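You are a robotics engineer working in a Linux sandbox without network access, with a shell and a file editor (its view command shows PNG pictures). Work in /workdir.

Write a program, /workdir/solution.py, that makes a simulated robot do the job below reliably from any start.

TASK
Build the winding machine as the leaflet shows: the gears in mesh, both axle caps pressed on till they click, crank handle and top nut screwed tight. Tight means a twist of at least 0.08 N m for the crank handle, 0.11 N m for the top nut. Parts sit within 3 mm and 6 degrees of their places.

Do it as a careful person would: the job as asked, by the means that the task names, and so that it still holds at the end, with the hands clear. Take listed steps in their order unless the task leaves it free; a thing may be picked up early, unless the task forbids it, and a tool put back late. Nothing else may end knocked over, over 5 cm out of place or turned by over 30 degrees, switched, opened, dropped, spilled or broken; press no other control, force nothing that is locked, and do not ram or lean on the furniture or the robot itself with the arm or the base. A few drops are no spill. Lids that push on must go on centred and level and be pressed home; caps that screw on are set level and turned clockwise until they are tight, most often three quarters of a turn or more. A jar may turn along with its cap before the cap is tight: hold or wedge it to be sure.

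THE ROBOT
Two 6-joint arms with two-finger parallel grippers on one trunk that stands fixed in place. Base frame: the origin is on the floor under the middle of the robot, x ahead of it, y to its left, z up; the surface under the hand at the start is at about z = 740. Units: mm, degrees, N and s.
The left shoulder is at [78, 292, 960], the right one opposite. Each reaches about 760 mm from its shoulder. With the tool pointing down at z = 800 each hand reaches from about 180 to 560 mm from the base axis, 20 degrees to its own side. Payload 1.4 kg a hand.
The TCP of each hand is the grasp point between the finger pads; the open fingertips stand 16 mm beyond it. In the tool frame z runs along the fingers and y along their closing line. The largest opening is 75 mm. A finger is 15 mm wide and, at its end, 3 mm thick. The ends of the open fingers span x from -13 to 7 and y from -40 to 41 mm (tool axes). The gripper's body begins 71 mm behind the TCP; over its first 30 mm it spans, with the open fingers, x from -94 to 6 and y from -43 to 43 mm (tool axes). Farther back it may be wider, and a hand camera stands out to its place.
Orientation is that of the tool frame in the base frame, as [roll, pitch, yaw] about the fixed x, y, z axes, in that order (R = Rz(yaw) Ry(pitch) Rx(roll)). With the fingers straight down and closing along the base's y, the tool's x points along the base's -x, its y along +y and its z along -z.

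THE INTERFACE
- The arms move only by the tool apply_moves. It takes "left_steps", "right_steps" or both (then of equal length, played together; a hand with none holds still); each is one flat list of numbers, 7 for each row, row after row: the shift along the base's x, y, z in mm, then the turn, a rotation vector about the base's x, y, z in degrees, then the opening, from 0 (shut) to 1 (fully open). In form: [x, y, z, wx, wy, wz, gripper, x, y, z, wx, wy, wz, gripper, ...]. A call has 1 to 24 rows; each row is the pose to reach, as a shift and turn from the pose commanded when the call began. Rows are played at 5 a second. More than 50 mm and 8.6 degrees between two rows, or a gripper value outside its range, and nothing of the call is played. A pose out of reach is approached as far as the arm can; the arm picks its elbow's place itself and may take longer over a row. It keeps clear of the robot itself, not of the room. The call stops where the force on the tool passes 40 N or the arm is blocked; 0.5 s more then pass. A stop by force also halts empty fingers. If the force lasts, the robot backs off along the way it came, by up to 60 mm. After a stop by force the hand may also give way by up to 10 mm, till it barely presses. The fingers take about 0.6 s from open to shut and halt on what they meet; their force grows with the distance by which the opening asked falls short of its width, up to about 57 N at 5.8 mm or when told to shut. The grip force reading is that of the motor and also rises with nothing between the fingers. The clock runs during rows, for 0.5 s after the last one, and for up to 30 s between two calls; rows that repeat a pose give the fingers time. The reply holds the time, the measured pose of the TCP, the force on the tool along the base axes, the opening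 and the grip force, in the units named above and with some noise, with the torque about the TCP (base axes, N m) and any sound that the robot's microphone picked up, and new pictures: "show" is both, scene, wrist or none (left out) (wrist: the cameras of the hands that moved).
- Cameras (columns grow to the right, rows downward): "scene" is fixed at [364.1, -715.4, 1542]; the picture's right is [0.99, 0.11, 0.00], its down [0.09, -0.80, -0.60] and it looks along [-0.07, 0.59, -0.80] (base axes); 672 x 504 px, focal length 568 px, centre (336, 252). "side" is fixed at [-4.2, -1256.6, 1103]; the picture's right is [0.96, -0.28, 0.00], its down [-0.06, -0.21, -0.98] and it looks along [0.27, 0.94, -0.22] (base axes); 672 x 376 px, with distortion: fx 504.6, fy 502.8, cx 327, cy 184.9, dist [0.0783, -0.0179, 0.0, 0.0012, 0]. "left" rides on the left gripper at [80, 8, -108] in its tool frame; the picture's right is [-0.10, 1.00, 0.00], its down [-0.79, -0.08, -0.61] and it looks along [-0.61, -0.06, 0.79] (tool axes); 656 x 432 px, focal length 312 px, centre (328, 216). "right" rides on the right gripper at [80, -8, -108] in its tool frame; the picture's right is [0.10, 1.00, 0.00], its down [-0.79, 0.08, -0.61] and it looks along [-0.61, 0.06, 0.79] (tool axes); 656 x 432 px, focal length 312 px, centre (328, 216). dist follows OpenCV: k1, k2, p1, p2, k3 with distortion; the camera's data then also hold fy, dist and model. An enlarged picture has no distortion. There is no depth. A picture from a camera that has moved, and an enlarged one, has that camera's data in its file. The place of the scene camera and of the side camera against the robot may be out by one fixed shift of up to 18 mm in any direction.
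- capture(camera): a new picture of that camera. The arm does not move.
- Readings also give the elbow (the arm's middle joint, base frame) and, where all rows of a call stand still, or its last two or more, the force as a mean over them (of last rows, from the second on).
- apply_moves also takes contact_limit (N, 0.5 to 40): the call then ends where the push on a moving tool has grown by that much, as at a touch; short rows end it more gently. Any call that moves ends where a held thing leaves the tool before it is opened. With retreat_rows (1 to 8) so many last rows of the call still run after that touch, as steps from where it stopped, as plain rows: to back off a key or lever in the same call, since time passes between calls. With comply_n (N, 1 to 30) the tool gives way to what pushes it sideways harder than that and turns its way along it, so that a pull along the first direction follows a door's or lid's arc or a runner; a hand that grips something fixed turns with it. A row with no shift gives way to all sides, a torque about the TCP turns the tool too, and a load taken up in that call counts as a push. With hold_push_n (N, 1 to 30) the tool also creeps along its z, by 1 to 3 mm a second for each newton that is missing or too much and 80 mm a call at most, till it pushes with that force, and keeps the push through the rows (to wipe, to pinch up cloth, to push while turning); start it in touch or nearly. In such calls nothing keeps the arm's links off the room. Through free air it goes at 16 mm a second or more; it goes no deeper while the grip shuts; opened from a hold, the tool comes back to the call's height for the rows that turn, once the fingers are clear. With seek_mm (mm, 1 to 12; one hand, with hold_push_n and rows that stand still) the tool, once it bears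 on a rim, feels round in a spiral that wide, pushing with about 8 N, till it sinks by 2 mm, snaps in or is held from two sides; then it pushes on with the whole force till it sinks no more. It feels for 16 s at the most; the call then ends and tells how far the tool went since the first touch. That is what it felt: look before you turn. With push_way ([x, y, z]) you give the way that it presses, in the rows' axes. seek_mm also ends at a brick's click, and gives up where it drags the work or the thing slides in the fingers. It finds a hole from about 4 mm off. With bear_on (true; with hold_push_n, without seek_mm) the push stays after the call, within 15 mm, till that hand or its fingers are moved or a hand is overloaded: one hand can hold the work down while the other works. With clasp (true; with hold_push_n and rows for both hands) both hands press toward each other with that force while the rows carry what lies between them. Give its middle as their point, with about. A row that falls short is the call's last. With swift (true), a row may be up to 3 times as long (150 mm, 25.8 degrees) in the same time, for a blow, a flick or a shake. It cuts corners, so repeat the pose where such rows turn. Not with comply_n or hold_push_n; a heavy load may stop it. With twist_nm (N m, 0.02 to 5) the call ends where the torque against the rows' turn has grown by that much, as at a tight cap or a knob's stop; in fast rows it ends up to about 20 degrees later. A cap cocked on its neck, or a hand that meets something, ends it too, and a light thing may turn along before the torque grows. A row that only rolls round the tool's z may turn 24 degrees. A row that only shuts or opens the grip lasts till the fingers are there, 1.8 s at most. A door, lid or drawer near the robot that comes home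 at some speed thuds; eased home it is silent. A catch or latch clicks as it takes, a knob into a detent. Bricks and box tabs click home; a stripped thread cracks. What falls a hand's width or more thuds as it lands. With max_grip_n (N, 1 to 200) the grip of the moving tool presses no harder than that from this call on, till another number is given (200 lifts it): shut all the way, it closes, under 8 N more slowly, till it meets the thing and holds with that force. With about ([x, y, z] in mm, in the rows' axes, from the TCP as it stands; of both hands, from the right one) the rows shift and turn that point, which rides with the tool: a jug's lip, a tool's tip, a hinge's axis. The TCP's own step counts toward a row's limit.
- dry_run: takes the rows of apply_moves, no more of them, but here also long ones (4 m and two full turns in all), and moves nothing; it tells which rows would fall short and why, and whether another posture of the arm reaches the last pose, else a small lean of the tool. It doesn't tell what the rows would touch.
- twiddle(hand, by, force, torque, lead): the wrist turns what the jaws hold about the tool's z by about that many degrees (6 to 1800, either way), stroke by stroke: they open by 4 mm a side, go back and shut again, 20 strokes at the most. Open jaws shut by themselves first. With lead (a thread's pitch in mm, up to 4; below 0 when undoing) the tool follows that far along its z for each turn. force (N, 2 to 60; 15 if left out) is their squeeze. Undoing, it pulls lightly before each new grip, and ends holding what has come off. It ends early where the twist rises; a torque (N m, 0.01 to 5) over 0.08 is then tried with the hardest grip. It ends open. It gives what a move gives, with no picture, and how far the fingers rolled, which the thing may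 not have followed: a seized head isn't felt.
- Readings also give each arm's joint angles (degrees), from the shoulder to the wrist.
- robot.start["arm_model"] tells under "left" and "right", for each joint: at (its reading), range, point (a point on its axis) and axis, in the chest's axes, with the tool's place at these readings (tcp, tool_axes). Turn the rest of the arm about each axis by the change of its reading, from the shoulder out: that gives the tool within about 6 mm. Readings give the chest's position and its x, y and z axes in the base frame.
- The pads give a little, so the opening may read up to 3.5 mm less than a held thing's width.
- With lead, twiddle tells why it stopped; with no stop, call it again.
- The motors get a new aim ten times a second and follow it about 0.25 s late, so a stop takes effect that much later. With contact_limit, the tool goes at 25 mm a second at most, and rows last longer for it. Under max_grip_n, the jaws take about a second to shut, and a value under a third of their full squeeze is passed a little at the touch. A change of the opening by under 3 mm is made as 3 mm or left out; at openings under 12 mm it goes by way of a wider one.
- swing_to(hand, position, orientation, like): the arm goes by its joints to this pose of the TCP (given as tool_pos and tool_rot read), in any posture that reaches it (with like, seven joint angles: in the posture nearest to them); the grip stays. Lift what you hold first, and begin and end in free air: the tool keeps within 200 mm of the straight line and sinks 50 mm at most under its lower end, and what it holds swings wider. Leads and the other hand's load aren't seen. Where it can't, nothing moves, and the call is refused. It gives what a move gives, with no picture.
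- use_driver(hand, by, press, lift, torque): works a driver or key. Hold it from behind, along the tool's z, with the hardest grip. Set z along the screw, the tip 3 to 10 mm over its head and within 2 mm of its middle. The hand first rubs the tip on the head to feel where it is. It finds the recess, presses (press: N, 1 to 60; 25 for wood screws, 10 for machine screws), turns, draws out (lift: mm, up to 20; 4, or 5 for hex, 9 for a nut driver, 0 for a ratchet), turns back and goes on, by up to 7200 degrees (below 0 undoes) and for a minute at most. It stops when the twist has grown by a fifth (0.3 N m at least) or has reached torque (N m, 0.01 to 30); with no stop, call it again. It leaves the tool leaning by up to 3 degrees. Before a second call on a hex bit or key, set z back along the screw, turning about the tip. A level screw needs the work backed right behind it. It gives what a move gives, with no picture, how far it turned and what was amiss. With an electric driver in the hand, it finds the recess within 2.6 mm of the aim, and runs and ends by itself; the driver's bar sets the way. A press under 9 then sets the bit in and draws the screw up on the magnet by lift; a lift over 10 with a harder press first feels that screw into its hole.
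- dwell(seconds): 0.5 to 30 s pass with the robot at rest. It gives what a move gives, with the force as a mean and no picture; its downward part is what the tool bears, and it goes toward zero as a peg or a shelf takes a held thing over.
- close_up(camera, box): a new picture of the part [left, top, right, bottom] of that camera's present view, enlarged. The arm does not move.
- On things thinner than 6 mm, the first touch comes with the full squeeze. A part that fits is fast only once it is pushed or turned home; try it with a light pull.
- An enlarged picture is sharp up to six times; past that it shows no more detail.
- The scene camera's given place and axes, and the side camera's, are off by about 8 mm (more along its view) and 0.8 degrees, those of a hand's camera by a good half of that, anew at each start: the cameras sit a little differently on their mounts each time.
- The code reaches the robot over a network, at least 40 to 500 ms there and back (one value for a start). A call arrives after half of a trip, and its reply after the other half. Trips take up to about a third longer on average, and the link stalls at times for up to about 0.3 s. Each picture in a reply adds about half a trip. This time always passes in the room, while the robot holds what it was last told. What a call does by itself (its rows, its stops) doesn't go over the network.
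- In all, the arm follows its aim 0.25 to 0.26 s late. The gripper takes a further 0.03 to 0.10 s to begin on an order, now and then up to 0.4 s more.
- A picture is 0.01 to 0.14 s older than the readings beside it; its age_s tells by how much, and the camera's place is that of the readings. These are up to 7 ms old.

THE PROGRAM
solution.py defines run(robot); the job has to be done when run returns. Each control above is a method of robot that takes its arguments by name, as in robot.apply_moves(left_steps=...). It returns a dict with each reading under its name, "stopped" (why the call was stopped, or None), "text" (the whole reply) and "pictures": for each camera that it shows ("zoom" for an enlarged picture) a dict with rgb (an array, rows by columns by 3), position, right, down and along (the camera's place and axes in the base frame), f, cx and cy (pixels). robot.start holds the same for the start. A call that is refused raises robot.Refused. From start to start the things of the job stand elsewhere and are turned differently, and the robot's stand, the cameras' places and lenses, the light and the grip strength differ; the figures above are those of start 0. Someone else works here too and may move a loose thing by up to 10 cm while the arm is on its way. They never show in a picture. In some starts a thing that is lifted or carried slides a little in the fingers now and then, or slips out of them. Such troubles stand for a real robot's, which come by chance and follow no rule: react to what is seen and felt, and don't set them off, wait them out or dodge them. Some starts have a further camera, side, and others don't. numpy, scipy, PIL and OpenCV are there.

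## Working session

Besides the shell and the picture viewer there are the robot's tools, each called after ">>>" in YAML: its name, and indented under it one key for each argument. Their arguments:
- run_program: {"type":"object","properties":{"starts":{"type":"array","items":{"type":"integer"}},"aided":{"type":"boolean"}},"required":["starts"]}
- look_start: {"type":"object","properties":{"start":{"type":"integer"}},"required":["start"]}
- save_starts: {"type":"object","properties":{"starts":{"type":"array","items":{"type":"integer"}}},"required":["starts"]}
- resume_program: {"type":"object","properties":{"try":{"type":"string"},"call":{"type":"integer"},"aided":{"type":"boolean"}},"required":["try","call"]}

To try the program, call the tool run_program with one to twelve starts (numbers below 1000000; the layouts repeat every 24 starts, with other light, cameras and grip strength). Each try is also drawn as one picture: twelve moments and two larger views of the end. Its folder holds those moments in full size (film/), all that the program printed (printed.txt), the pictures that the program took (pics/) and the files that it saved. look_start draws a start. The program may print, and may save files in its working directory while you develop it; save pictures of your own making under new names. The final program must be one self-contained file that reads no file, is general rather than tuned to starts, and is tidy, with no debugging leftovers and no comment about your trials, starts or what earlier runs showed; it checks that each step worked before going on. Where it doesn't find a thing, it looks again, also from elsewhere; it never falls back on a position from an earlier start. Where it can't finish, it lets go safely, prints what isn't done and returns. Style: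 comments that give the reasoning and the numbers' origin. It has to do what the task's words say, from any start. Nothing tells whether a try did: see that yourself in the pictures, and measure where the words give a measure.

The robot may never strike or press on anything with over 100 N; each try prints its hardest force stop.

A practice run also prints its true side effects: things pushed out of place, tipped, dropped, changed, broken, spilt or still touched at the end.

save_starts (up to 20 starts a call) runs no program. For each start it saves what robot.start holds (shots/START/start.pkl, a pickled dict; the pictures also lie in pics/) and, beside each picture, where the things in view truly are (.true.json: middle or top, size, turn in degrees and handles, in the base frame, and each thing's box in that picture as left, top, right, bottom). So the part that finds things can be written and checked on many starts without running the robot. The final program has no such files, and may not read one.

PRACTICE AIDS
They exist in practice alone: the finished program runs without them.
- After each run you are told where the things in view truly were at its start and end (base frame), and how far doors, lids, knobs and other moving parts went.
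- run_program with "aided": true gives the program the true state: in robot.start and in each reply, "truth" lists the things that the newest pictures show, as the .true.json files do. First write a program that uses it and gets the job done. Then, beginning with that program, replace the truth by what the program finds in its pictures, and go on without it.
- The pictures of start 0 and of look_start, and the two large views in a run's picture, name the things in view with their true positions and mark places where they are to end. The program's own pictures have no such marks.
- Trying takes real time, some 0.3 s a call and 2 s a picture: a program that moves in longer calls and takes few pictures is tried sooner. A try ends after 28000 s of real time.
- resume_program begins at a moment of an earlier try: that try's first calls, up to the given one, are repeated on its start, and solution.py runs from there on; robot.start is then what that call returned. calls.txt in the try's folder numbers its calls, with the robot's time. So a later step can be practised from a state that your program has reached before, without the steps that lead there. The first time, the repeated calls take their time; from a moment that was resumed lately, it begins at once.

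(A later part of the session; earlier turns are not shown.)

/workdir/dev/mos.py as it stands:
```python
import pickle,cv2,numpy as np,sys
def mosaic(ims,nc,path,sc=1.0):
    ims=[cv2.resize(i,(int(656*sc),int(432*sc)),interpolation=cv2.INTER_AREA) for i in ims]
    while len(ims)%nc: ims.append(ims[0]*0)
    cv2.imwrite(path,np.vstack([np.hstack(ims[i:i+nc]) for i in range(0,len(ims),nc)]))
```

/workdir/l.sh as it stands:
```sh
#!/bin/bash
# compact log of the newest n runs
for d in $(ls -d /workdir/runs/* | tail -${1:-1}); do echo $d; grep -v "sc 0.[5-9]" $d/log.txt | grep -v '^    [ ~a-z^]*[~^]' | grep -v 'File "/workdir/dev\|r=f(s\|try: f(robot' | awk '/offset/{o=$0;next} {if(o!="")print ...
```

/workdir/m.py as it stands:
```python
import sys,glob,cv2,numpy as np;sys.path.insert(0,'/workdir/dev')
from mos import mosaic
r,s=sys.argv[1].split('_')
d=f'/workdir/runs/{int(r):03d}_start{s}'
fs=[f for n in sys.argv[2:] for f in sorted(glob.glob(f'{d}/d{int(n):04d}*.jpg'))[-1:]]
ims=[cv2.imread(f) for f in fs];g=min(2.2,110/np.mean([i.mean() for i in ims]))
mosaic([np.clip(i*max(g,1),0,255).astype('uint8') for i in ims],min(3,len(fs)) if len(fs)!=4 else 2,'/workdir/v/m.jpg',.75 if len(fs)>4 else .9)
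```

>>> run_program:
  starts: [2,11,7,3]
  aided: true

```text
start 2: the program ran to its end; ended at 598 s after 294 calls; force stops 0; side effects: none; picture: runs/030_start2/film.png
truly, at the start (base frame, mm): machine base middle [497.0, -49.0, 816.0], turned -70.0 degrees; large gear middle [616.0, -447.0, 757.0], turned 8.0 degrees; idler gear middle [345.0, -453.0, 756.0], turned -36.0 degrees; spindle gear middle [496.0, -259.0, 780.0], turned -12.0 degrees; yarn plate middle [517.0, 214.0, 754.0], turned 28.0 degrees; winding core middle [321.0, 201.0, 774.0], turned 137.0 degrees; yarn guide middle [510.0, 368.0, 801.0], turned 9.0 degrees; axle cap middle [377.0, -366.0, 753.0], turned 149.0 degrees; axle cap middle [361.0, -261.0, 753.0], turned 67.0 degrees; crank handle middle [602.0, -317.0, 755.0], turned 171.0 degrees; top nut middle [600.0, 365.0, 752.0], turned -90.0 degrees; gear board middle [478.0, -345.0, 749.0], turned -93.0 degrees; machine parts board middle [460.0, 300.0, 751.0], turned -81.0 degrees
truly, at the end (base frame, mm): machine base middle [494.0, -46.0, 816.0], turned -70.0 degrees; large gear middle [616.0, -447.0, 757.0], turned 8.0 degrees; idler gear middle [345.0, -453.0, 756.0], turned -36.0 degrees; spindle gear middle [496.0, -259.0, 780.0], turned -12.0 degrees; yarn plate middle [517.0, 214.0, 754.0], turned 28.0 degrees; winding core middle [321.0, 201.0, 774.0], turned 137.0 degrees; yarn guide middle [510.0, 368.0, 801.0], turned 9.0 degrees; axle cap middle [377.0, -366.0, 753.0], turned 149.0 degrees; axle cap middle [361.0, -261.0, 753.0], turned 67.0 degrees; crank handle middle [602.0, -317.0, 755.0], turned 171.0 degrees; top nut middle [479.0, -3.0, 890.0], turned -129.0 degrees;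 machine leaflet middle [736.0, -30.0, 873.0], turned -90.0 degrees; machine parts board middle [460.0, 300.0, 751.0], turned -81.0 degrees; gear board middle [478.0, -345.0, 749.0], turned -93.0 degrees
truly, parts that move: light switch rocker turns from -7 (shut) to 7 (open) degrees: 7 at the start, 7 to 7 on the way, 7 at the end
EXC Trouble('the top nut does not get tight') ['run:88', 'run:12', 'put_nut:212', 'screw:188']

start 11: the program ran to its end; ended at 209 s after 132 calls; force stops 0; side effects: none; picture: runs/030_start11/film.png
truly, at the start (base frame, mm): machine base middle [377.0, -55.0, 816.0], turned -161.0 degrees; large gear middle [488.0, -333.0, 757.0], turned -89.0 degrees; idler gear middle [363.0, -347.0, 757.0], turned -139.0 degrees; spindle gear middle [339.0, -462.0, 780.0], turned -27.0 degrees; yarn plate middle [406.0, 157.0, 754.0], turned 130.0 degrees; winding core middle [297.0, 255.0, 776.0], turned 97.0 degrees; yarn guide middle [467.0, 279.0, 801.0], turned -19.0 degrees; axle cap middle [259.0, -359.0, 747.0], turned 17.0 degrees; axle cap middle [552.0, -422.0, 753.0], turned -130.0 degrees; crank handle middle [284.0, -322.0, 755.0], turned -95.0 degrees; top nut middle [386.0, 289.0, 754.0], turned 152.0 degrees; machine parts board middle [391.0, 242.0, 751.0], turned -109.0 degrees; gear board middle [424.0, -370.0, 749.0], turned -89.0 degrees; machine leaflet middle [699.0, -49.0, 873.0], turned -90.0 degrees
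truly, at the end (base frame, mm): machine base middle [377.0, -55.0, 816.0], turned -161.0 degrees; large gear middle [488.0, -333.0, 757.0], turned -89.0 degrees; idler gear middle [380.0, -54.0, 775.0], turned -2.0 degrees; spindle gear middle [339.0, -462.0, 780.0], turned -27.0 degrees; yarn plate middle [406.0, 157.0, 754.0], turned 130.0 degrees; winding core middle [297.0, 255.0, 776.0], turned 97.0 degrees; yarn guide middle [490.0, -15.0, 801.0], turned -161.0 degrees; axle cap middle [259.0, -359.0, 747.0], turned 17.0 degrees; axle cap middle [552.0, -422.0, 753.0], turned -130.0 degrees; crank handle middle [284.0, -322.0, 755.0], turned -95.0 degrees; top nut middle [385.0, 289.0, 754.0], turned 152.0 degrees; machine parts board middle [391.0, 242.0, 751.0], turned -109.0 degrees; machine leaflet middle [699.0, -49.0, 873.0], turned -90.0 degrees; gear board middle [424.0, -370.0, 749.0], turned -89.0 degrees
EXC Trouble('there is no clear way for the right arm') ['fetch:26', 'g:70', 'take:103', 'go:27', 'find_way:150']

start 7: the program ran to its end; ended at 403 s after 220 calls; force stops 0; side effects: gear winder handle is still touched; picture: runs/030_start7/film.png
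truly, at the start (base frame, mm): machine base middle [436.0, -110.0, 816.0], turned -99.0 degrees; large gear middle [532.0, -392.0, 757.0], turned 73.0 degrees; idler gear middle [306.0, -503.0, 756.0], turned -33.0 degrees; spindle gear middle [335.0, -386.0, 780.0], turned -49.0 degrees; yarn plate middle [599.0, 233.0, 754.0], turned 72.0 degrees; winding core middle [303.0, 141.0, 773.0], turned -83.0 degrees; yarn guide middle [520.0, 236.0, 801.0], turned 0.0 degrees; axle cap middle [388.0, -456.0, 753.0], turned 167.0 degrees; axle cap middle [493.0, -553.0, 750.0], turned -26.0 degrees; crank handle middle [390.0, -293.0, 749.0], turned -115.0 degrees; top nut middle [453.0, 293.0, 752.0], turned 31.0 degrees; gear board middle [452.0, -434.0, 749.0], turned -91.0 degrees; machine parts board middle [460.0, 176.0, 751.0], turned -90.0 degrees
truly, at the end (base frame, mm): machine base middle [438.0, -114.0, 816.0], turned -98.0 degrees; large gear middle [428.0, -188.0, 775.0], turned -168.0 degrees; idler gear middle [306.0, -503.0, 756.0], turned -33.0 degrees; spindle gear middle [335.0, -386.0, 780.0], turned -49.0 degrees; yarn plate middle [599.0, 233.0, 754.0], turned 72.0 degrees; winding core middle [303.0, 141.0, 773.0], turned -83.0 degrees; yarn guide middle [520.0, 236.0, 801.0], turned 0.0 degrees; axle cap middle [428.0, -188.0, 794.0], turned -147.0 degrees; axle cap middle [493.0, -553.0, 750.0], turned -26.0 degrees; crank handle middle [391.0, -196.0, 796.0], turned 144.0 degrees; top nut middle [453.0, 293.0, 752.0], turned 31.0 degrees; gear board middle [452.0, -434.0, 749.0], turned -91.0 degrees; machine leaflet middle [732.0, -80.0, 873.0], turned -86.0 degrees; machine parts board middle [460.0, 176.0, 751.0], turned -90.0 degrees
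EXC Stopped('the right arm was stopped in row 22 (right hand): the held thing left the tool; the commanded pose is now the measured one') ['twist:263', 'follow:152', 'send:96', 'send:119', 'heed:126']

start 3: the program ran to its end; ended at 218 s after 124 calls; force stops 0; side effects: none; picture: runs/030_start3/film.png
truly, at the start (base frame, mm): machine base middle [396.0, -107.0, 816.0], turned -13.0 degrees; large gear middle [535.0, -384.0, 757.0], turned -24.0 degrees; idler gear middle [380.0, -279.0, 757.0], turned -85.0 degrees; spindle gear middle [282.0, -414.0, 778.0], turned 37.0 degrees; yarn plate middle [475.0, 156.0, 754.0], turned 141.0 degrees; winding core middle [564.0, 333.0, 774.0], turned 148.0 degrees; yarn guide middle [478.0, 292.0, 801.0], turned -2.0 degrees; axle cap middle [570.0, -500.0, 747.0], turned 172.0 degrees; axle cap middle [356.0, -395.0, 753.0], turned 28.0 degrees; crank handle middle [525.0, -536.0, 749.0], turned 115.0 degrees; top nut middle [565.0, 254.0, 752.0], turned 53.0 degrees; machine parts board middle [416.0, 234.0, 751.0], turned -92.0 degrees; gear board middle [433.0, -370.0, 749.0], turned -91.0 degrees; machine leaflet middle [690.0, -76.0, 873.0], turned -91.0 degrees
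truly, at the end (base frame, mm): machine base middle [396.0, -107.0, 816.0], turned -13.0 degrees; large gear middle [468.0, -124.0, 775.0], turned -75.0 degrees; idler gear middle [380.0, -279.0, 757.0], turned -85.0 degrees; spindle gear middle [282.0, -414.0, 778.0], turned 37.0 degrees; yarn plate middle [475.0, 156.0, 754.0], turned 141.0 degrees; winding core middle [564.0, 333.0, 774.0], turned 148.0 degrees; yarn guide middle [478.0, 292.0, 801.0], turned -2.0 degrees; axle cap middle [468.0, -124.0, 794.0], turned -146.0 degrees; axle cap middle [356.0, -395.0, 753.0], turned 28.0 degrees; crank handle middle [525.0, -536.0, 749.0], turned 115.0 degrees; top nut middle [565.0, 254.0, 752.0], turned 53.0 degrees; gear board middle [433.0, -370.0, 749.0], turned -91.0 degrees; machine parts board middle [416.0, 234.0, 751.0], turned -92.0 degrees
EXC Trouble('no grasp suits the crank handle') ['run:88', 'run:16', 'put_handle:220', 'fetch:24']
```

```bash
cd /workdir; ./l.sh 4 130 | grep -v "clasp\| take \| dip "
```

```text
/workdir/runs/030_start11
== checkpoint 22  t=40 real=26 cpu=8
 57 offset yarn guide -> [-1.08  1.51 13.7 ]
 57 lower left 10.0 180.0 2.5 0.0 -> 13.70
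 67 offset yarn guide -> [-0.22  0.16 11.73]
 67 lower left 10.0 180.0 2.5 0.0 -> 11.73
 67 enter left 15.0 5.0 180.0 -> 
 70 offset yarn guide -> [ 0.16 -0.07 -0.32]
 70 lower left -1.0 180.0 -> -0.32
 74 offset yarn guide -> [ 0.1  -0.07 -0.56]
 74 leave left 50.0 -> -0.56
   TRUE yarn guide: in base [-119.87   -1.03] foot -14.0 top 95.0 yaw 0.0 tilt 0 base [377.0, -55.0] -161.0 0
== checkpoint 74  t=115 real=88 cpu=20
 104 offset idler gear -> [ 0.07  0.69 25.11]
 104 lower right 25.0 22.5 2.5 0.0 -> 25.11
 104 enter right 31.5 6.5 22.5 -> 
 110 offset idler gear -> [-1.15  0.78 24.91]
 115 offset idler gear -> [ 0.22 -0.12 18.12]
 115 ease right 22.0 -> 
 118 offset idler gear -> [-0.19  0.26 13.79]
 118 lower right 13.0 22.5 -> 13.79
phase [  0.33  -1.09 -13.98  -0.26   0.01   0.06]
 127 offset idler gear -> [ 0.1   0.2  -0.02]
 127 lower right 0.0 22.5 -> -0.02
 131 offset idler gear -> [ 0.04  0.29 -0.31]
 131 leave right 40.0 -> -0.31
   TRUE idler gear: in base [-3.16  0.03] foot 3.0 top 25.0 yaw 159.0 tilt 0 base [377.0, -55.0] -161.0 0
== checkpoint 131  t=205 real=163 cpu=37
Traceback (most recent call last):
  File "solution.py", line 14, in run
    w.put_guide();rel(w,'yarn guide');mark(w);gear('idler gear',IDLER_X);cap('first cap',IDLER_X);cap('second cap',LARGE_X)
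  File "solution.py", line 10, in cap
    def cap(n,x): w.put_cap(n,x);rel(w,n);mark(w)
  File "/workdir/src/k_job.py", line 121, in put_cap
    arm, _ = self.fetch(part, seat, (0, 15, 35), 35)
  File "/workdir/src/k_job.py", line 26, in fetch
    if self.take(arm, part, G, width):
  File "/workdir/src/h_hands.py", line 103, in take
    self.go(arm, raised(planned, 35))
  File "/workdir/src/h_hands.py", line 27, in go
    for q in find_way(self.scene(), arm, self.other(arm), goal, arm.gap, load):
  File "/workdir/src/f_plan.py", line 150, in find_way
    raise Trouble(f"there is no clear way for the {arm.hand} arm")
a_math.Trouble: there is no clear way for the right arm
/workdir/runs/030_start2
== checkpoint 22  t=40 real=29 cpu=9
 56 offset top nut -> [ 0.29  0.21 12.79]
 59 offset top nut -> [0.62 0.55 7.08]
rose 0.3317422984789573
 68 offset top nut -> [ 0.06 -0.11  6.67]
 68 leave left 35.0 -> 6.67
stroke right 110 25.000000000245784
turned 0 torque 1.32 0 [-46.09  -0.1  145.85] [-2.07 -2.07  7.28]
turned 110 torque -0.09 0 [-46.22  -0.1  145.47] [-1.06 -1.47 13.92]
turned 220 torque -0.72 0 [-46.29  -0.1  145.21] [-0.34 -0.61 12.55]
turned 330 torque -0.45 0 [-46.33  -0.1  144.81] [-0.31 -0.66 15.1 ]
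turned 440 torque -0.11 0 [-46.41  -0.1  144.4 ] [-0.48 -0.86 14.23]
turned 550 torque -0.14 0 [-46.41  -0.08 144.09] [ 0.37 -0.38 11.37]
turned 660 torque 0.19 0 [-46.45  -0.09 143.78] [ 0.03 -0.68 10.58]
turned 770 torque 0.05 0 [-46.49  -0.09 143.5 ] [-0.09 -0.19 11.75]
turned 880 torque 0.21 0 [-46.48  -0.07 143.22] [ 0.08 -0.36 11.15]
turned 990 torque -0.47 0 [-46.51  -0.07 142.87] [-0.25 -1.08 10.06]
turned 1100 torque -0.62 0 [-46.53  -0.07 142.52] [ 0.38 -0.12 12.33]
turned 1210 torque -0.74 0 [-46.58  -0.05 142.25] [ 0.16 -0.51 11.4 ]
turned 1320 torque -1.17 0 [-46.61  -0.06 141.92] [-0.02 -0.66 11.33]
turned 1430 torque 0.96 0 [-46.62  -0.09 141.6 ] [ 0.14 -1.07 10.88]
turned 1540 torque 0.36 0 [-46.65  -0.09 141.3 ] [ 0.16 -1.   10.59]
turned 1650 torque -0.50 0 [-46.66  -0.07 140.91] [ 0.67  0.3  12.71]
turned 1760 torque -0.39 0 [-46.67  -0.1  140.74] [ 0.02 -0.67 11.52]
turned 1870 torque -1.69 0 [-46.7   -0.09 140.43] [ 0.21 -0.36 11.25]
turned 1980 torque -0.78 0 [-46.8   -0.14 140.21] [ 0.5  -0.09 11.42]
turned 2090 torque -0.54 0 [-46.76  -0.16 139.86] [-0.1  -0.92 11.39]
turned 2200 torque -0.58 0 [-46.77  -0.16 139.59] [ 0.12 -0.73 12.01]
turned 2310 torque -0.75 0 [-46.79  -0.15 139.39] [-0.17 -1.06 11.82]
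turned 2420 torque 0.08 1 [-46.8   -0.15 139.28] [-0.11 -1.08 11.86]
turned 2530 torque -0.48 0 [-46.68  -0.23 139.35] [-1.26 -0.92 11.08]
turned 2640 torque 0.44 1 [-46.79  -0.22 139.2 ] [-1.62 -1.44 11.74]
turned 2750 torque -0.88 0 [-46.76  -0.24 139.37] [-1.22 -0.85 10.64]
turned 2860 torque -0.37 0 [-46.9   -0.25 139.26] [-1.18 -0.93 12.34]
turned 2970 torque -0.35 0 [-46.99  -0.22 139.18] [-0.76 -0.16 12.4 ]
turned 3080 torque 0.01 0 [-47.09  -0.23 139.16] [-1.35 -1.19 11.83]
turned 3190 torque 0.45 1 [-47.15  -0.19 139.13] [-0.86 -0.6  11.53]
turned 3300 torque -0.60 0 [-47.12  -0.23 139.38] [-1.22 -0.93 10.51]
turned 3410 torque 0.08 1 [-47.17  -0.21 139.24] [-0.94 -0.64 11.38]
turned 3520 torque -0.49 0 [-47.17  -0.22 139.42] [-1.91 -1.66 11.07]
turned 3630 torque -0.30 0 [-47.27  -0.2  139.31] [-1.61 -1.2  12.11]
turned 3740 torque -0.41 0 [-47.36  -0.19 139.21] [-0.99 -0.73 12.3 ]
turned 3850 torque 0.80 1 [-47.39  -0.14 139.15] [-1.28 -0.95 11.66]
turned 3960 torque -0.46 0 [-47.44  -0.16 139.3 ] [-0.88 -0.6  12.1 ]
Traceback (most recent call last):
  File "solution.py", line 12, in run
    w.put_nut();rel(w,'top nut');mark(w)
  File "/workdir/src/k_job.py", line 212, in put_nut
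    self.screw(part)
  File "/workdir/src/k_job.py", line 188, in screw
    raise Trouble(f"the {part.name} does not get tight")
a_math.Trouble: the top nut does not get tight
/workdir/runs/030_start3
== checkpoint 22  t=45 real=29 cpu=9
 50 offset large gear -> [-0.29 -0.52 26.25]
 50 lower right 25.0 10.0 2.5 0.0 -> 26.25
 50 enter right 31.5 6.5 10.0 -> 
 56 offset large gear -> [-0.89 -0.83 26.05]
 61 offset large gear -> [ 0.65  0.35 17.95]
 61 ease right 22.0 -> 
 64 offset large gear -> [-0.19  0.12 14.2 ]
 64 lower right 13.0 10.0 -> 14.20
phase [ -0.3    0.05 -14.42  -0.37  -0.35   0.03]
 73 offset large gear -> [0.01 0.36 0.09]
 73 lower right 0.0 10.0 -> 0.09
 77 offset large gear -> [ 0.07  0.17 -0.26]
 77 leave right 40.0 -> -0.26
   TRUE large gear: in base [73.98 -0.37] foot 3.0 top 25.0 yaw -62.0 tilt 0 base [396.0, -107.0] -13.0 0
== checkpoint 77  t=136 real=112 cpu=29
 104 offset first cap -> [ 0.44  0.03 11.28]
 109 offset first cap -> [-0.49 -0.25  6.89]
 109 ease right 8.5 -> 
 109 offset first cap -> [-0.49 -0.25  6.89]
push 10 [-0.2, -0.1, 13.1] []
push 18 [-1.2, -0.3, 21.6] []
   ## 116 heard: snap
push 25 [1.7, 1.2, 27.4] ['heard: snap']
 121 offset first cap -> [ 0.05  0.01 -0.69]
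 121 leave right 35.0 -> -0.69
   TRUE first cap: in base [73.98 -0.37] foot 26.0 top 40.0 yaw -133.0 tilt 0 base [396.0, -107.0] -13.0 0
== checkpoint 121  t=209 real=166 cpu=36
== checkpoint 124  t=218 real=172 cpu=38
Traceback (most recent call last):
  File "solution.py", line 16, in run
    gear('large gear',LARGE_X);cap('first cap',LARGE_X);seed_handle(w);mark(w);w.put_handle();rel(w,'crank handle');mark(w)
  File "/workdir/src/k_job.py", line 220, in put_handle
    arm, _ = self.fetch(part, seat, (4, 20, 40), 40, window=(0, -2, -4), leans=LEANS + (-45, 55, 60, 65))
  File "/workdir/src/k_job.py", line 24, in fetch
    raise Trouble(f"no grasp suits the {part.name}")
a_math.Trouble: no grasp suits the crank handle
/workdir/runs/030_start7
== checkpoint 22  t=39 real=27 cpu=8
 54 offset large gear -> [ 0.57 -0.32 24.54]
 54 lower right 25.0 10.0 2.5 0.0 -> 24.54
 54 enter right 31.5 6.5 10.0 -> 
 55 offset large gear -> [ 0.88 -0.77 24.15]
 59 offset large gear -> [-0.1  0.3 19.6]
 59 ease right 22.0 -> 
 62 offset large gear -> [ 0.32 -0.03 12.85]
 62 lower right 13.0 10.0 -> 12.85
phase [ -0.19  -0.26 -12.85  -0.4    0.14   0.1 ]
 65 offset large gear -> [ 0.38 -0.08 -0.28]
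 65 lower right 0.0 10.0 -> -0.28
 69 offset large gear -> [ 0.18 -0.22 -0.23]
 69 leave right 40.0 -> -0.23
   TRUE large gear: in base [74.81  0.71] foot 3.0 top 25.0 yaw -62.0 tilt 0 base [436.0, -110.0] -99.0 0
== checkpoint 69  t=113 real=98 cpu=27
 95 offset first cap -> [0.08 0.15 8.88]
 100 offset first cap -> [ 0.04 -0.37  6.45]
 100 ease right 8.5 -> 
 100 offset first cap -> [ 0.04 -0.37  6.45]
push 10 [2.4, 1.6, 15.3] []
   ## 105 heard: snap
push 18 [1.6, 0.7, 21.8] ['heard: snap']
 110 offset first cap -> [-0.06  0.06 -0.85]
 110 leave right 35.0 -> -0.85
   TRUE first cap: in base [74.97 -0.28] foot 26.0 top 40.0 yaw -50.0 tilt 0 base [436.0, -110.0] -99.0 0
== checkpoint 110  t=172 real=145 cpu=34
== checkpoint 113  t=177 real=149 cpu=36
   137 l k handle f994 sc 0.49 d [ 0.6 -1.2  0.8 -0.5 -0.1 -0. ] 0.1s
   141 l k handle f1034 sc 0.46 d [ 0.1 -0.   0.1 -0.   0.8  0. ] 0.0s
 148 offset crank handle -> [-0.33  2.46 11.25]
 153 offset crank handle -> [0.29 1.4  5.45]
rose 0.8493730612188983
   158 l k handle f1095 sc 0.49 d [ 0.7 -0.9  0.  -0.2  0.1  0.2] 0.1s
 163 offset crank handle -> [0.04 0.8  8.04]
 163 leave right 35.0 -> 8.04
stroke right 160 0.00011459665254114654
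turned 0 torque 0.05 0 [ 91.1  -35.37  31.89] [-2.42 -0.5  42.84]
turned 160 torque -0.01 0 [ 90.6  -35.17  31.46] [-4.08 -3.27 43.47]
turned 320 torque 0.08 0 [ 90.21 -35.27  31.09] [-3.91 -2.14 41.93]
turned 480 torque 0.15 0 [ 90.4  -35.22  30.67] [-3.83 -1.63 42.45]
turned 640 torque 0.04 0 [ 90.77 -35.2   30.28] [-4.24 -2.05 42.88]
turned 800 torque 0.22 0 [ 89.66 -35.55  29.86] [-3.71 -2.02 43.03]
turned 960 torque 0.01 0 [ 90.6  -34.94  29.44] [-4.31 -1.94 42.2 ]
turned 1120 torque 0.10 0 [ 88.81 -35.56  29.05] [-4.73 -4.11 42.94]
turned 1280 torque 0.18 0 [ 88.75 -35.82  28.48] [-11.36  -3.19  43.62]
   ## stop 220 stopped in row 22 (right hand): the held thing left the tool; the commanded pose is now the measured one
Traceback (most recent call last):
  File "solution.py", line 16, in run
    gear('large gear',LARGE_X);cap('first cap',LARGE_X);seed_handle(w);mark(w);w.put_handle();rel(w,'crank handle');mark(w)
  File "/workdir/src/k_job.py", line 224, in put_handle
    self.screw(part)
  File "/workdir/src/k_job.py", line 194, in screw
    torque = arm.twist(swept(axis, G, 0, -light))
  File "/workdir/src/d_arm.py", line 263, in twist
    self.follow(path, free=False, relax=False)
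  File "/workdir/src/d_arm.py", line 152, in follow
    self.send(commands + commands[-1:] + [self.command(last) + extra] * relax)
  File "/workdir/src/d_arm.py", line 119, in send
    self.heed(reply)
  File "/workdir/src/d_arm.py", line 126, in heed
    raise Stopped(f"the {self.hand} arm was {reply['stopped']}")
d_arm.Stopped: the right arm was stopped in row 22 (right hand): the held thing left the tool; the commanded pose is now the measu
```

```bash
cd /workdir; grep " sc " runs/030_start7/log.txt | awk '$1>112' | cut -c1-95 | awk 'NR%1==0' | head -70 | tail -48; python3 m.py 30_7 126 137 138 152 153 163 172 174 216
```

```text
   113 r k handle f969 sc 0.74 d [-0.2  1.5 -3.2 -0.6  7.4 -5. ] 0.2s
   117 r k handle f1463 sc 0.69 0.69 d [ 1.2 -1.  -0.6 -0.  -0.2  0.2] 0.4s
   120 r k handle f1757 sc 0.63 0.59 d [ 0.1  0.2  0.2  0.  -0.   0.3] 0.3s
   122 r k handle f1868 sc 0.77 0.66 d [-0.4  0.   0.2 -0.  -0.1  0. ] 0.3s
   129 r k handle f1864 sc 0.84 0.84 d [ 0.1  0.2  0.  -0.5 -0.1 -0. ] 0.2s
   136 r k handle f1868 sc 0.87 0.87 d [ 0.   0.  -0.1 -0.1  0.   0. ] 0.2s
   137 l base     f994 sc 0.72 d [ 1.9  0.6  0.9 -0.1  0.3  0.1] 0.2s
   137 l rge gear f994 sc 0.82 d [ 0.1  0.3 -0.3  0.1  0.2 -0.2] 0.2s
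   137 l k handle f994 sc 0.49 d [ 0.6 -1.2  0.8 -0.5 -0.1 -0. ] 0.1s
   138 r rge gear f677 sc 0.79 d [-0.9  0.9  0.6 -0.2 -0.4 -0.1] 0.1s
   140 r k handle f1868 sc 0.87 0.88 d [ 0.   0.  -0.1 -0.   0.   0.3] 0.2s
   141 l base     f1034 sc 0.76 d [ 0. -0. -0. -0.  0. -0.] 0.1s
   141 l rge gear f1034 sc 0.83 d [-0.   0.1 -0.2  0.   0.  -0.1] 0.1s
   141 l k handle f1034 sc 0.46 d [ 0.1 -0.   0.1 -0.   0.8  0. ] 0.0s
   142 r rge gear f680 sc 0.79 d [-0.  -0.1  0.2 -0.1 -0.1 -0. ] 0.1s
   151 r k handle f1870 sc 0.87 0.88 d [ 0.   0.  -0.1 -0.1  0.   0. ] 0.2s
   152 l base     f1088 sc 0.75 d [-0.   0.1 -0.   0.   0.1 -0. ] 0.1s
   152 l rge gear f1088 sc 0.83 d [-0.4  0.2 -0.   0.7 -3.1  0.7] 0.2s
   152 l k handle f1088 sc 0.52 d [ 0.3 -0.1 -1.   0.3 -0.3  0.3] 0.1s
   153 r rge gear f646 sc 0.77 d [ 0.4 -1.1  0.   0.1  0.2 -0.1] 0.1s
   157 r k handle f1870 sc 0.88 0.89 d [ 0.   0.  -0.2 -0.1 -0.  -0. ] 0.2s
   158 l base     f1095 sc 0.74 d [-0.2  0.   0.1  0.   0.  -0. ] 0.1s
   158 l rge gear f1095 sc 0.82 d [-0.2  0.2  0.1 -0.4 -1.2  0.1] 0.2s
   158 l k handle f1095 sc 0.49 d [ 0.7 -0.9  0.  -0.2  0.1  0.2] 0.1s
   159 r rge gear f652 sc 0.80 d [ 0.2  0.3  0.2 -0.2  0.1  0. ] 0.1s
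   162 r base     f692 sc 0.94 0.94 d [-0.3  0.4  0.9 -0.1 -0.1 -0. ] 0.9s
   163 r k handle f1870 sc 0.80 d [ 1.4 -0.4  0.4 -0.6 -0.4 -0.2] 0.1s
   168 r base     f581 sc 0.85 0.85 d [-0.3  1.  -0.2 -0.2 -0.2 -0. ] 0.7s
   170 r k handle f1330 sc 0.75 0.75 d [-0.8 -0.9 -0.2  0.4 -1.   0.9] 0.1s
   172 r k handle f1227 sc 0.75 0.75 d [-0.1  0.5  0.3  0.1 -0.2  0.1] 0.2s
   177 r k handle f1206 sc 0.74 0.74 d [-1.1  0.7  0.2 -0.  -0.3  0. ] 0.2s
   182 r k handle f1192 sc 0.72 0.72 d [-0.4  0.6  0.1  0.  -0.1  0. ] 0.2s
   187 r k handle f1189 sc 0.77 0.77 d [-0.1 -0.2 -0.3  0.  -0.1  0. ] 0.2s
   192 r k handle f1201 sc 0.72 0.72 d [ 0.1 -0.3 -0.4  0.  -0.  -0. ] 0.1s
   198 r k handle f1199 sc 0.76 0.77 d [-0.5  1.4  0.8 -0.  -0.1 -0. ] 0.2s
   203 r k handle f1195 sc 0.74 0.74 d [-0.4 -1.1 -1.   0.  -0.  -0. ] 0.2s
   208 r k handle f1197 sc 0.76 0.77 d [-0.6  2.3  1.3 -0.1 -0.1 -0.1] 0.2s
   213 r k handle f1200 sc 0.75 0.75 d [ 0.3  0.1  0.3 -0.   0.  -0. ] 0.2s
   218 r k handle f1210 sc 0.76 0.77 d [-1.   3.3  2.  -0.1  0.  -0.2] 0.2s
```

View /workdir/v/m.jpg

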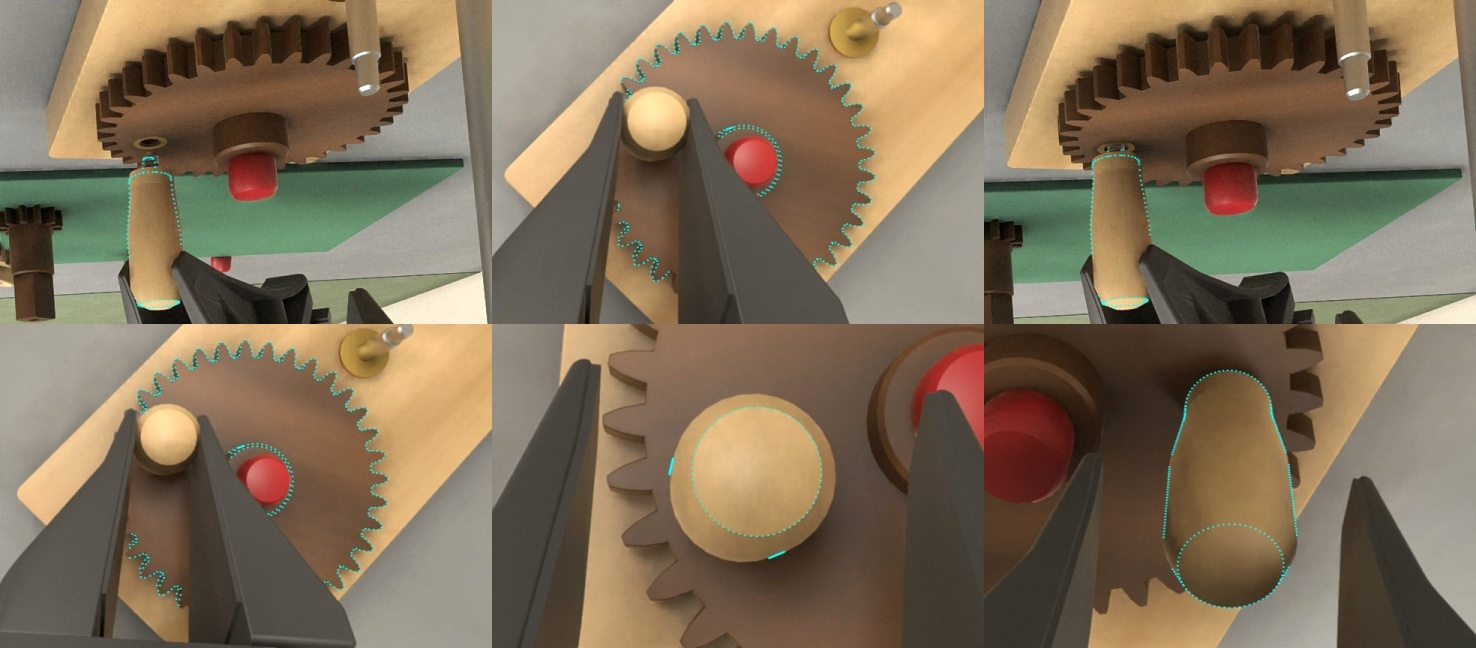

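```bash
cd /workdir; ls; wc -l src/*.py dev/*.py; cat solution.py; cat src/a_math.py
```

```text
cal13.pkl
dev
kin0.py
l.sh
m.py
pics
runs
shots
solution.py
src
start0
summ.py
t.py
v
   171 src/a_math.py
   285 src/b_shape.py
   101 src/c_world.py
   270 src/d_arm.py
    60 src/e_parts.py
   168 src/f_plan.py
    76 src/g_sight.py
   238 src/h_hands.py
   234 src/k_job.py
    81 dev/aid.py
    52 dev/ba.py
    57 dev/ba2.py
    29 dev/batch.py
    22 dev/geo.py
    52 dev/kin.py
     5 dev/mos.py
    58 dev/mv.py
    27 dev/parts0.py
    11 dev/plot.py
   119 dev/rig.py
     9 dev/tr.py
   178 dev/vis.py
  2303 total
import sys;sys.path.insert(0,'/workdir/dev')
from rig import *
trace(Job,'take','enter','ease','lower','leave','clasp','offset');trace(Arm,'dip')
cheat()
@guarded
def run(robot):
    k=layout(robot);w=begin(robot)
    def gear(n,x):
        w.things['spindle gear'].known=True;w.put_gear(n,x,'spindle gear');rel(w,n);mark(w)
    def cap(n,x): w.put_cap(n,x);rel(w,n);mark(w)
    if k==2:
        w.put_nut();rel(w,'top nut');mark(w)
    if k==11:
        w.put_guide();rel(w,'yarn guide');mark(w);gear('idler gear',IDLER_X);cap('first cap',IDLER_X);cap('second cap',LARGE_X)
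    if k in (7,3):
        gear('large gear',LARGE_X);cap('first cap',LARGE_X);seed_handle(w);mark(w);w.put_handle();rel(w,'crank handle');mark(w)
import functools

import cv2
import numpy as np
from scipy.spatial.transform import Rotation

UP = np.array([0.0, 0.0, 1.0])
TABLE = 740.0


class Trouble(Exception):
    """A step did not go as planned; the text says what was seen or felt."""


# ---------------------------------------------------------------- poses (4 x 4, mm and degrees)

def rot(v):
    return Rotation.from_rotvec(np.asarray(v, float), degrees=True).as_matrix()


def rvec(R):
    return Rotation.from_matrix(R).as_rotvec(degrees=True)


def unit(v):
    return np.asarray(v, float) / (np.linalg.norm(v) + 1e-12)


def pose(p=(0, 0, 0), R=np.eye(3)):
    T = np.eye(4)
    T[:3, :3], T[:3, 3] = R, p
    return T


def inv(T):
    return pose(-T[:3, :3].T @ T[:3, 3], T[:3, :3].T)


def apply(T, P):
    return np.asarray(P, float) @ T[:3, :3].T + T[:3, 3]


def spin(deg):
    return pose(R=rot([0, 0, deg]))


def raised(T, mm):
    return pose([0, 0, mm]) @ T


def heading(v):
    return float(np.degrees(np.arctan2(v[1], v[0])))


def wrap(deg, period=360.0):
    return (deg + period / 2) % period - period / 2


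def angle(a, b):
    return float(np.degrees(np.arccos(np.clip(unit(a) @ unit(b), -1, 1))))


def tip_onto(a, b):
    """The shortest turn that lays direction a onto b."""
    axis = np.cross(a, b)
    return rot(unit(axis if axis.any() else np.cross(a, [1, 0.3, 0])) * angle(a, b))


def nudge(T, x, pivot):
    """T shifted by x[:3] and turned by x[3:] about the pivot."""
    R = rot(x[3:])
    return pose(pivot - R @ pivot + x[:3], R) @ T


def gap6(T, T0, point=(0, 0, 0)):
    """The nudge that takes T0 to T, told at a point of their own frame."""
    return np.r_[apply(T, point) - apply(T0, point), rvec(T[:3, :3] @ T0[:3, :3].T)]


def between(A, B, t):
    return nudge(A, gap6(B, A) * t, A[:3, 3])


def spread(mm, deg):
    return np.diag(np.r_[np.broadcast_to(mm, 3), np.broadcast_to(deg, 3)].astype(float) ** 2)


# ---------------------------------------------------------------- the arms' geometry

SIDE = {"left": 1.0, "right": -1.0}
# Joint ranges from arm_model; the elbow is kept 25 degrees short of straight, where it loses control.
LOW = np.array([-148.0, -88, 25, -88, 2, -118])
HIGH = np.array([173.0, 118, 175, 88, 178, 118])
UPPER_ARM, FOREARM, FOREARM_BEND = 264.0, np.hypot(245, 60), np.arctan2(60, 245)


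def tool(p, yaw=0.0, lean=0.0):
    """Fingers down, closing level. Yaw 0 has the camera on the robot's side; a positive lean
    points the fingers away from the camera."""
    return pose(p, rot([0, 0, yaw]) @ rot([0, -lean, 0]) @ np.diag([-1.0, 1, -1]))


def links(hand, q):
    """The tool's pose, and a point on each joint's axis and its direction. The numbers are those
    of arm_model with all joints turned back to zero."""
    s = SIDE[hand]
    points = np.array([[60, 0, 960], [80, 0, 960], [80, 0, 1224], [20, 0, 1469], [20, 0, 1543],
                       [20, 0, 1543]]) + [0, 300 * s, 0]
    axes = np.array([[0, 0, -s], [0, 1, 0], [0, 1, 0], [0, 1, 0], [-s, 0, 0], [0, 1, 0]])
    M = np.eye(4)
    for i, R in enumerate(rot(axes * np.asarray(q)[:, None])):
        step = pose(points[i] - R @ points[i], R)
        points[i], axes[i] = apply(M, points[i]), M[:3, :3] @ axes[i]
        M = M @ step
    return M @ pose([64, 133.7 * s, 1543], np.array([[1, 0, 0], [0, 0, -s], [0, s, 0]])), points, axes


def fk(hand, q):
    return links(hand, q)[0]


def jacobian(hand, q, point):
    """Shift of a point that rides on the tool (mm) and turn (degrees) per degree of each joint."""
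    _, points, axes = links(hand, q)
    return np.vstack([np.radians(np.cross(axes, point - points)).T, axes.T])


def ik(hand, T):
    """Joint angles with the elbow up, for one pose or a stack. Out of reach, the elbow reads straight."""
    s = SIDE[hand]
    x, z = T[..., :3, 0], T[..., :3, 2]
    wrist = T[..., :3, 3] - 44 * x - 166.3 * z - [60, 300 * s, 960]
    swing = np.arctan2(wrist[..., 1], wrist[..., 0])
    out = np.stack([np.cos(swing), np.sin(swing), 0 * swing], -1)
    pitch = (np.arctan2((z * out).sum(-1), z[..., 2]) + np.pi / 4) % (2 * np.pi) - np.pi / 4
    r = (wrist * out).sum(-1) - 20 - 74 * np.sin(pitch)
    h = wrist[..., 2] - 74 * np.cos(pitch)
    bend = np.arccos(np.clip((r * r + h * h - UPPER_ARM ** 2 - FOREARM ** 2) / (2 * UPPER_ARM * FOREARM), -1, 1))
    shoulder = np.arctan2(r, h) - np.arctan2(FOREARM * np.sin(bend), UPPER_ARM + FOREARM * np.cos(bend))
    elbow = bend + FOREARM_BEND
    flap = np.arccos(np.clip(-s * (z * np.cross(UP, out)).sum(-1), -1, 1))
    x0 = np.cos(pitch)[..., None] * out - np.sin(pitch)[..., None] * UP
    roll = -s * np.arctan2((np.cross(x0, x) * z).sum(-1), (x0 * x).sum(-1))
    return np.degrees(np.stack([-s * swing, shoulder, elbow, pitch - shoulder - elbow, flap, roll], -1))


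def leeway(hand, T):
    """Degrees left to the nearest joint's end; below zero the pose is out of reach."""
    q = ik(hand, T)
    return np.minimum(q - LOW, HIGH - q).min(-1)


def hand_distance(P, gap):
    """Distance of points (tool frame) from the fingers, the rail, the motor and the camera on its
    stalk. The outline comes from the task's figures and from pictures of one hand by the other."""
    x, y, z = P[..., 0], np.abs(P[..., 1]), P[..., 2]
    back = np.interp(z, [-50, -39, -21, 1.6, 15], [-95, -66, -42, -16, -5])
    thick = np.interp(z, [-50, -40, -13, 15], [22, 17.5, 7.3, 3])

    def box(*d):
        d = np.stack(d)
        return np.linalg.norm(np.maximum(d, 0), axis=0) + np.minimum(d.max(0), 0)

    return np.minimum.reduce([
        box(np.maximum(x - 7, 0.65 * (back - x)), np.maximum(gap / 2 - y, y - gap / 2 - thick),
            np.maximum(z - 15.5, -72 - z)),
        box(np.abs(x + 44) - 51, y - 50, np.abs(z + 72) - 13),
        box(np.hypot(x + 44, y) - 29, np.abs(z + 140) - 60),
        box(np.abs(x + 82) - 13, y - 16, np.abs(z + 95) - 12),
        box(np.abs(x - 30) - 50, y - 12, np.abs(z + 118) - 5),
        np.sqrt((x - 87) ** 2 + np.maximum(y - 8, 0) ** 2 + (z + 117) ** 2) - 17])
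```

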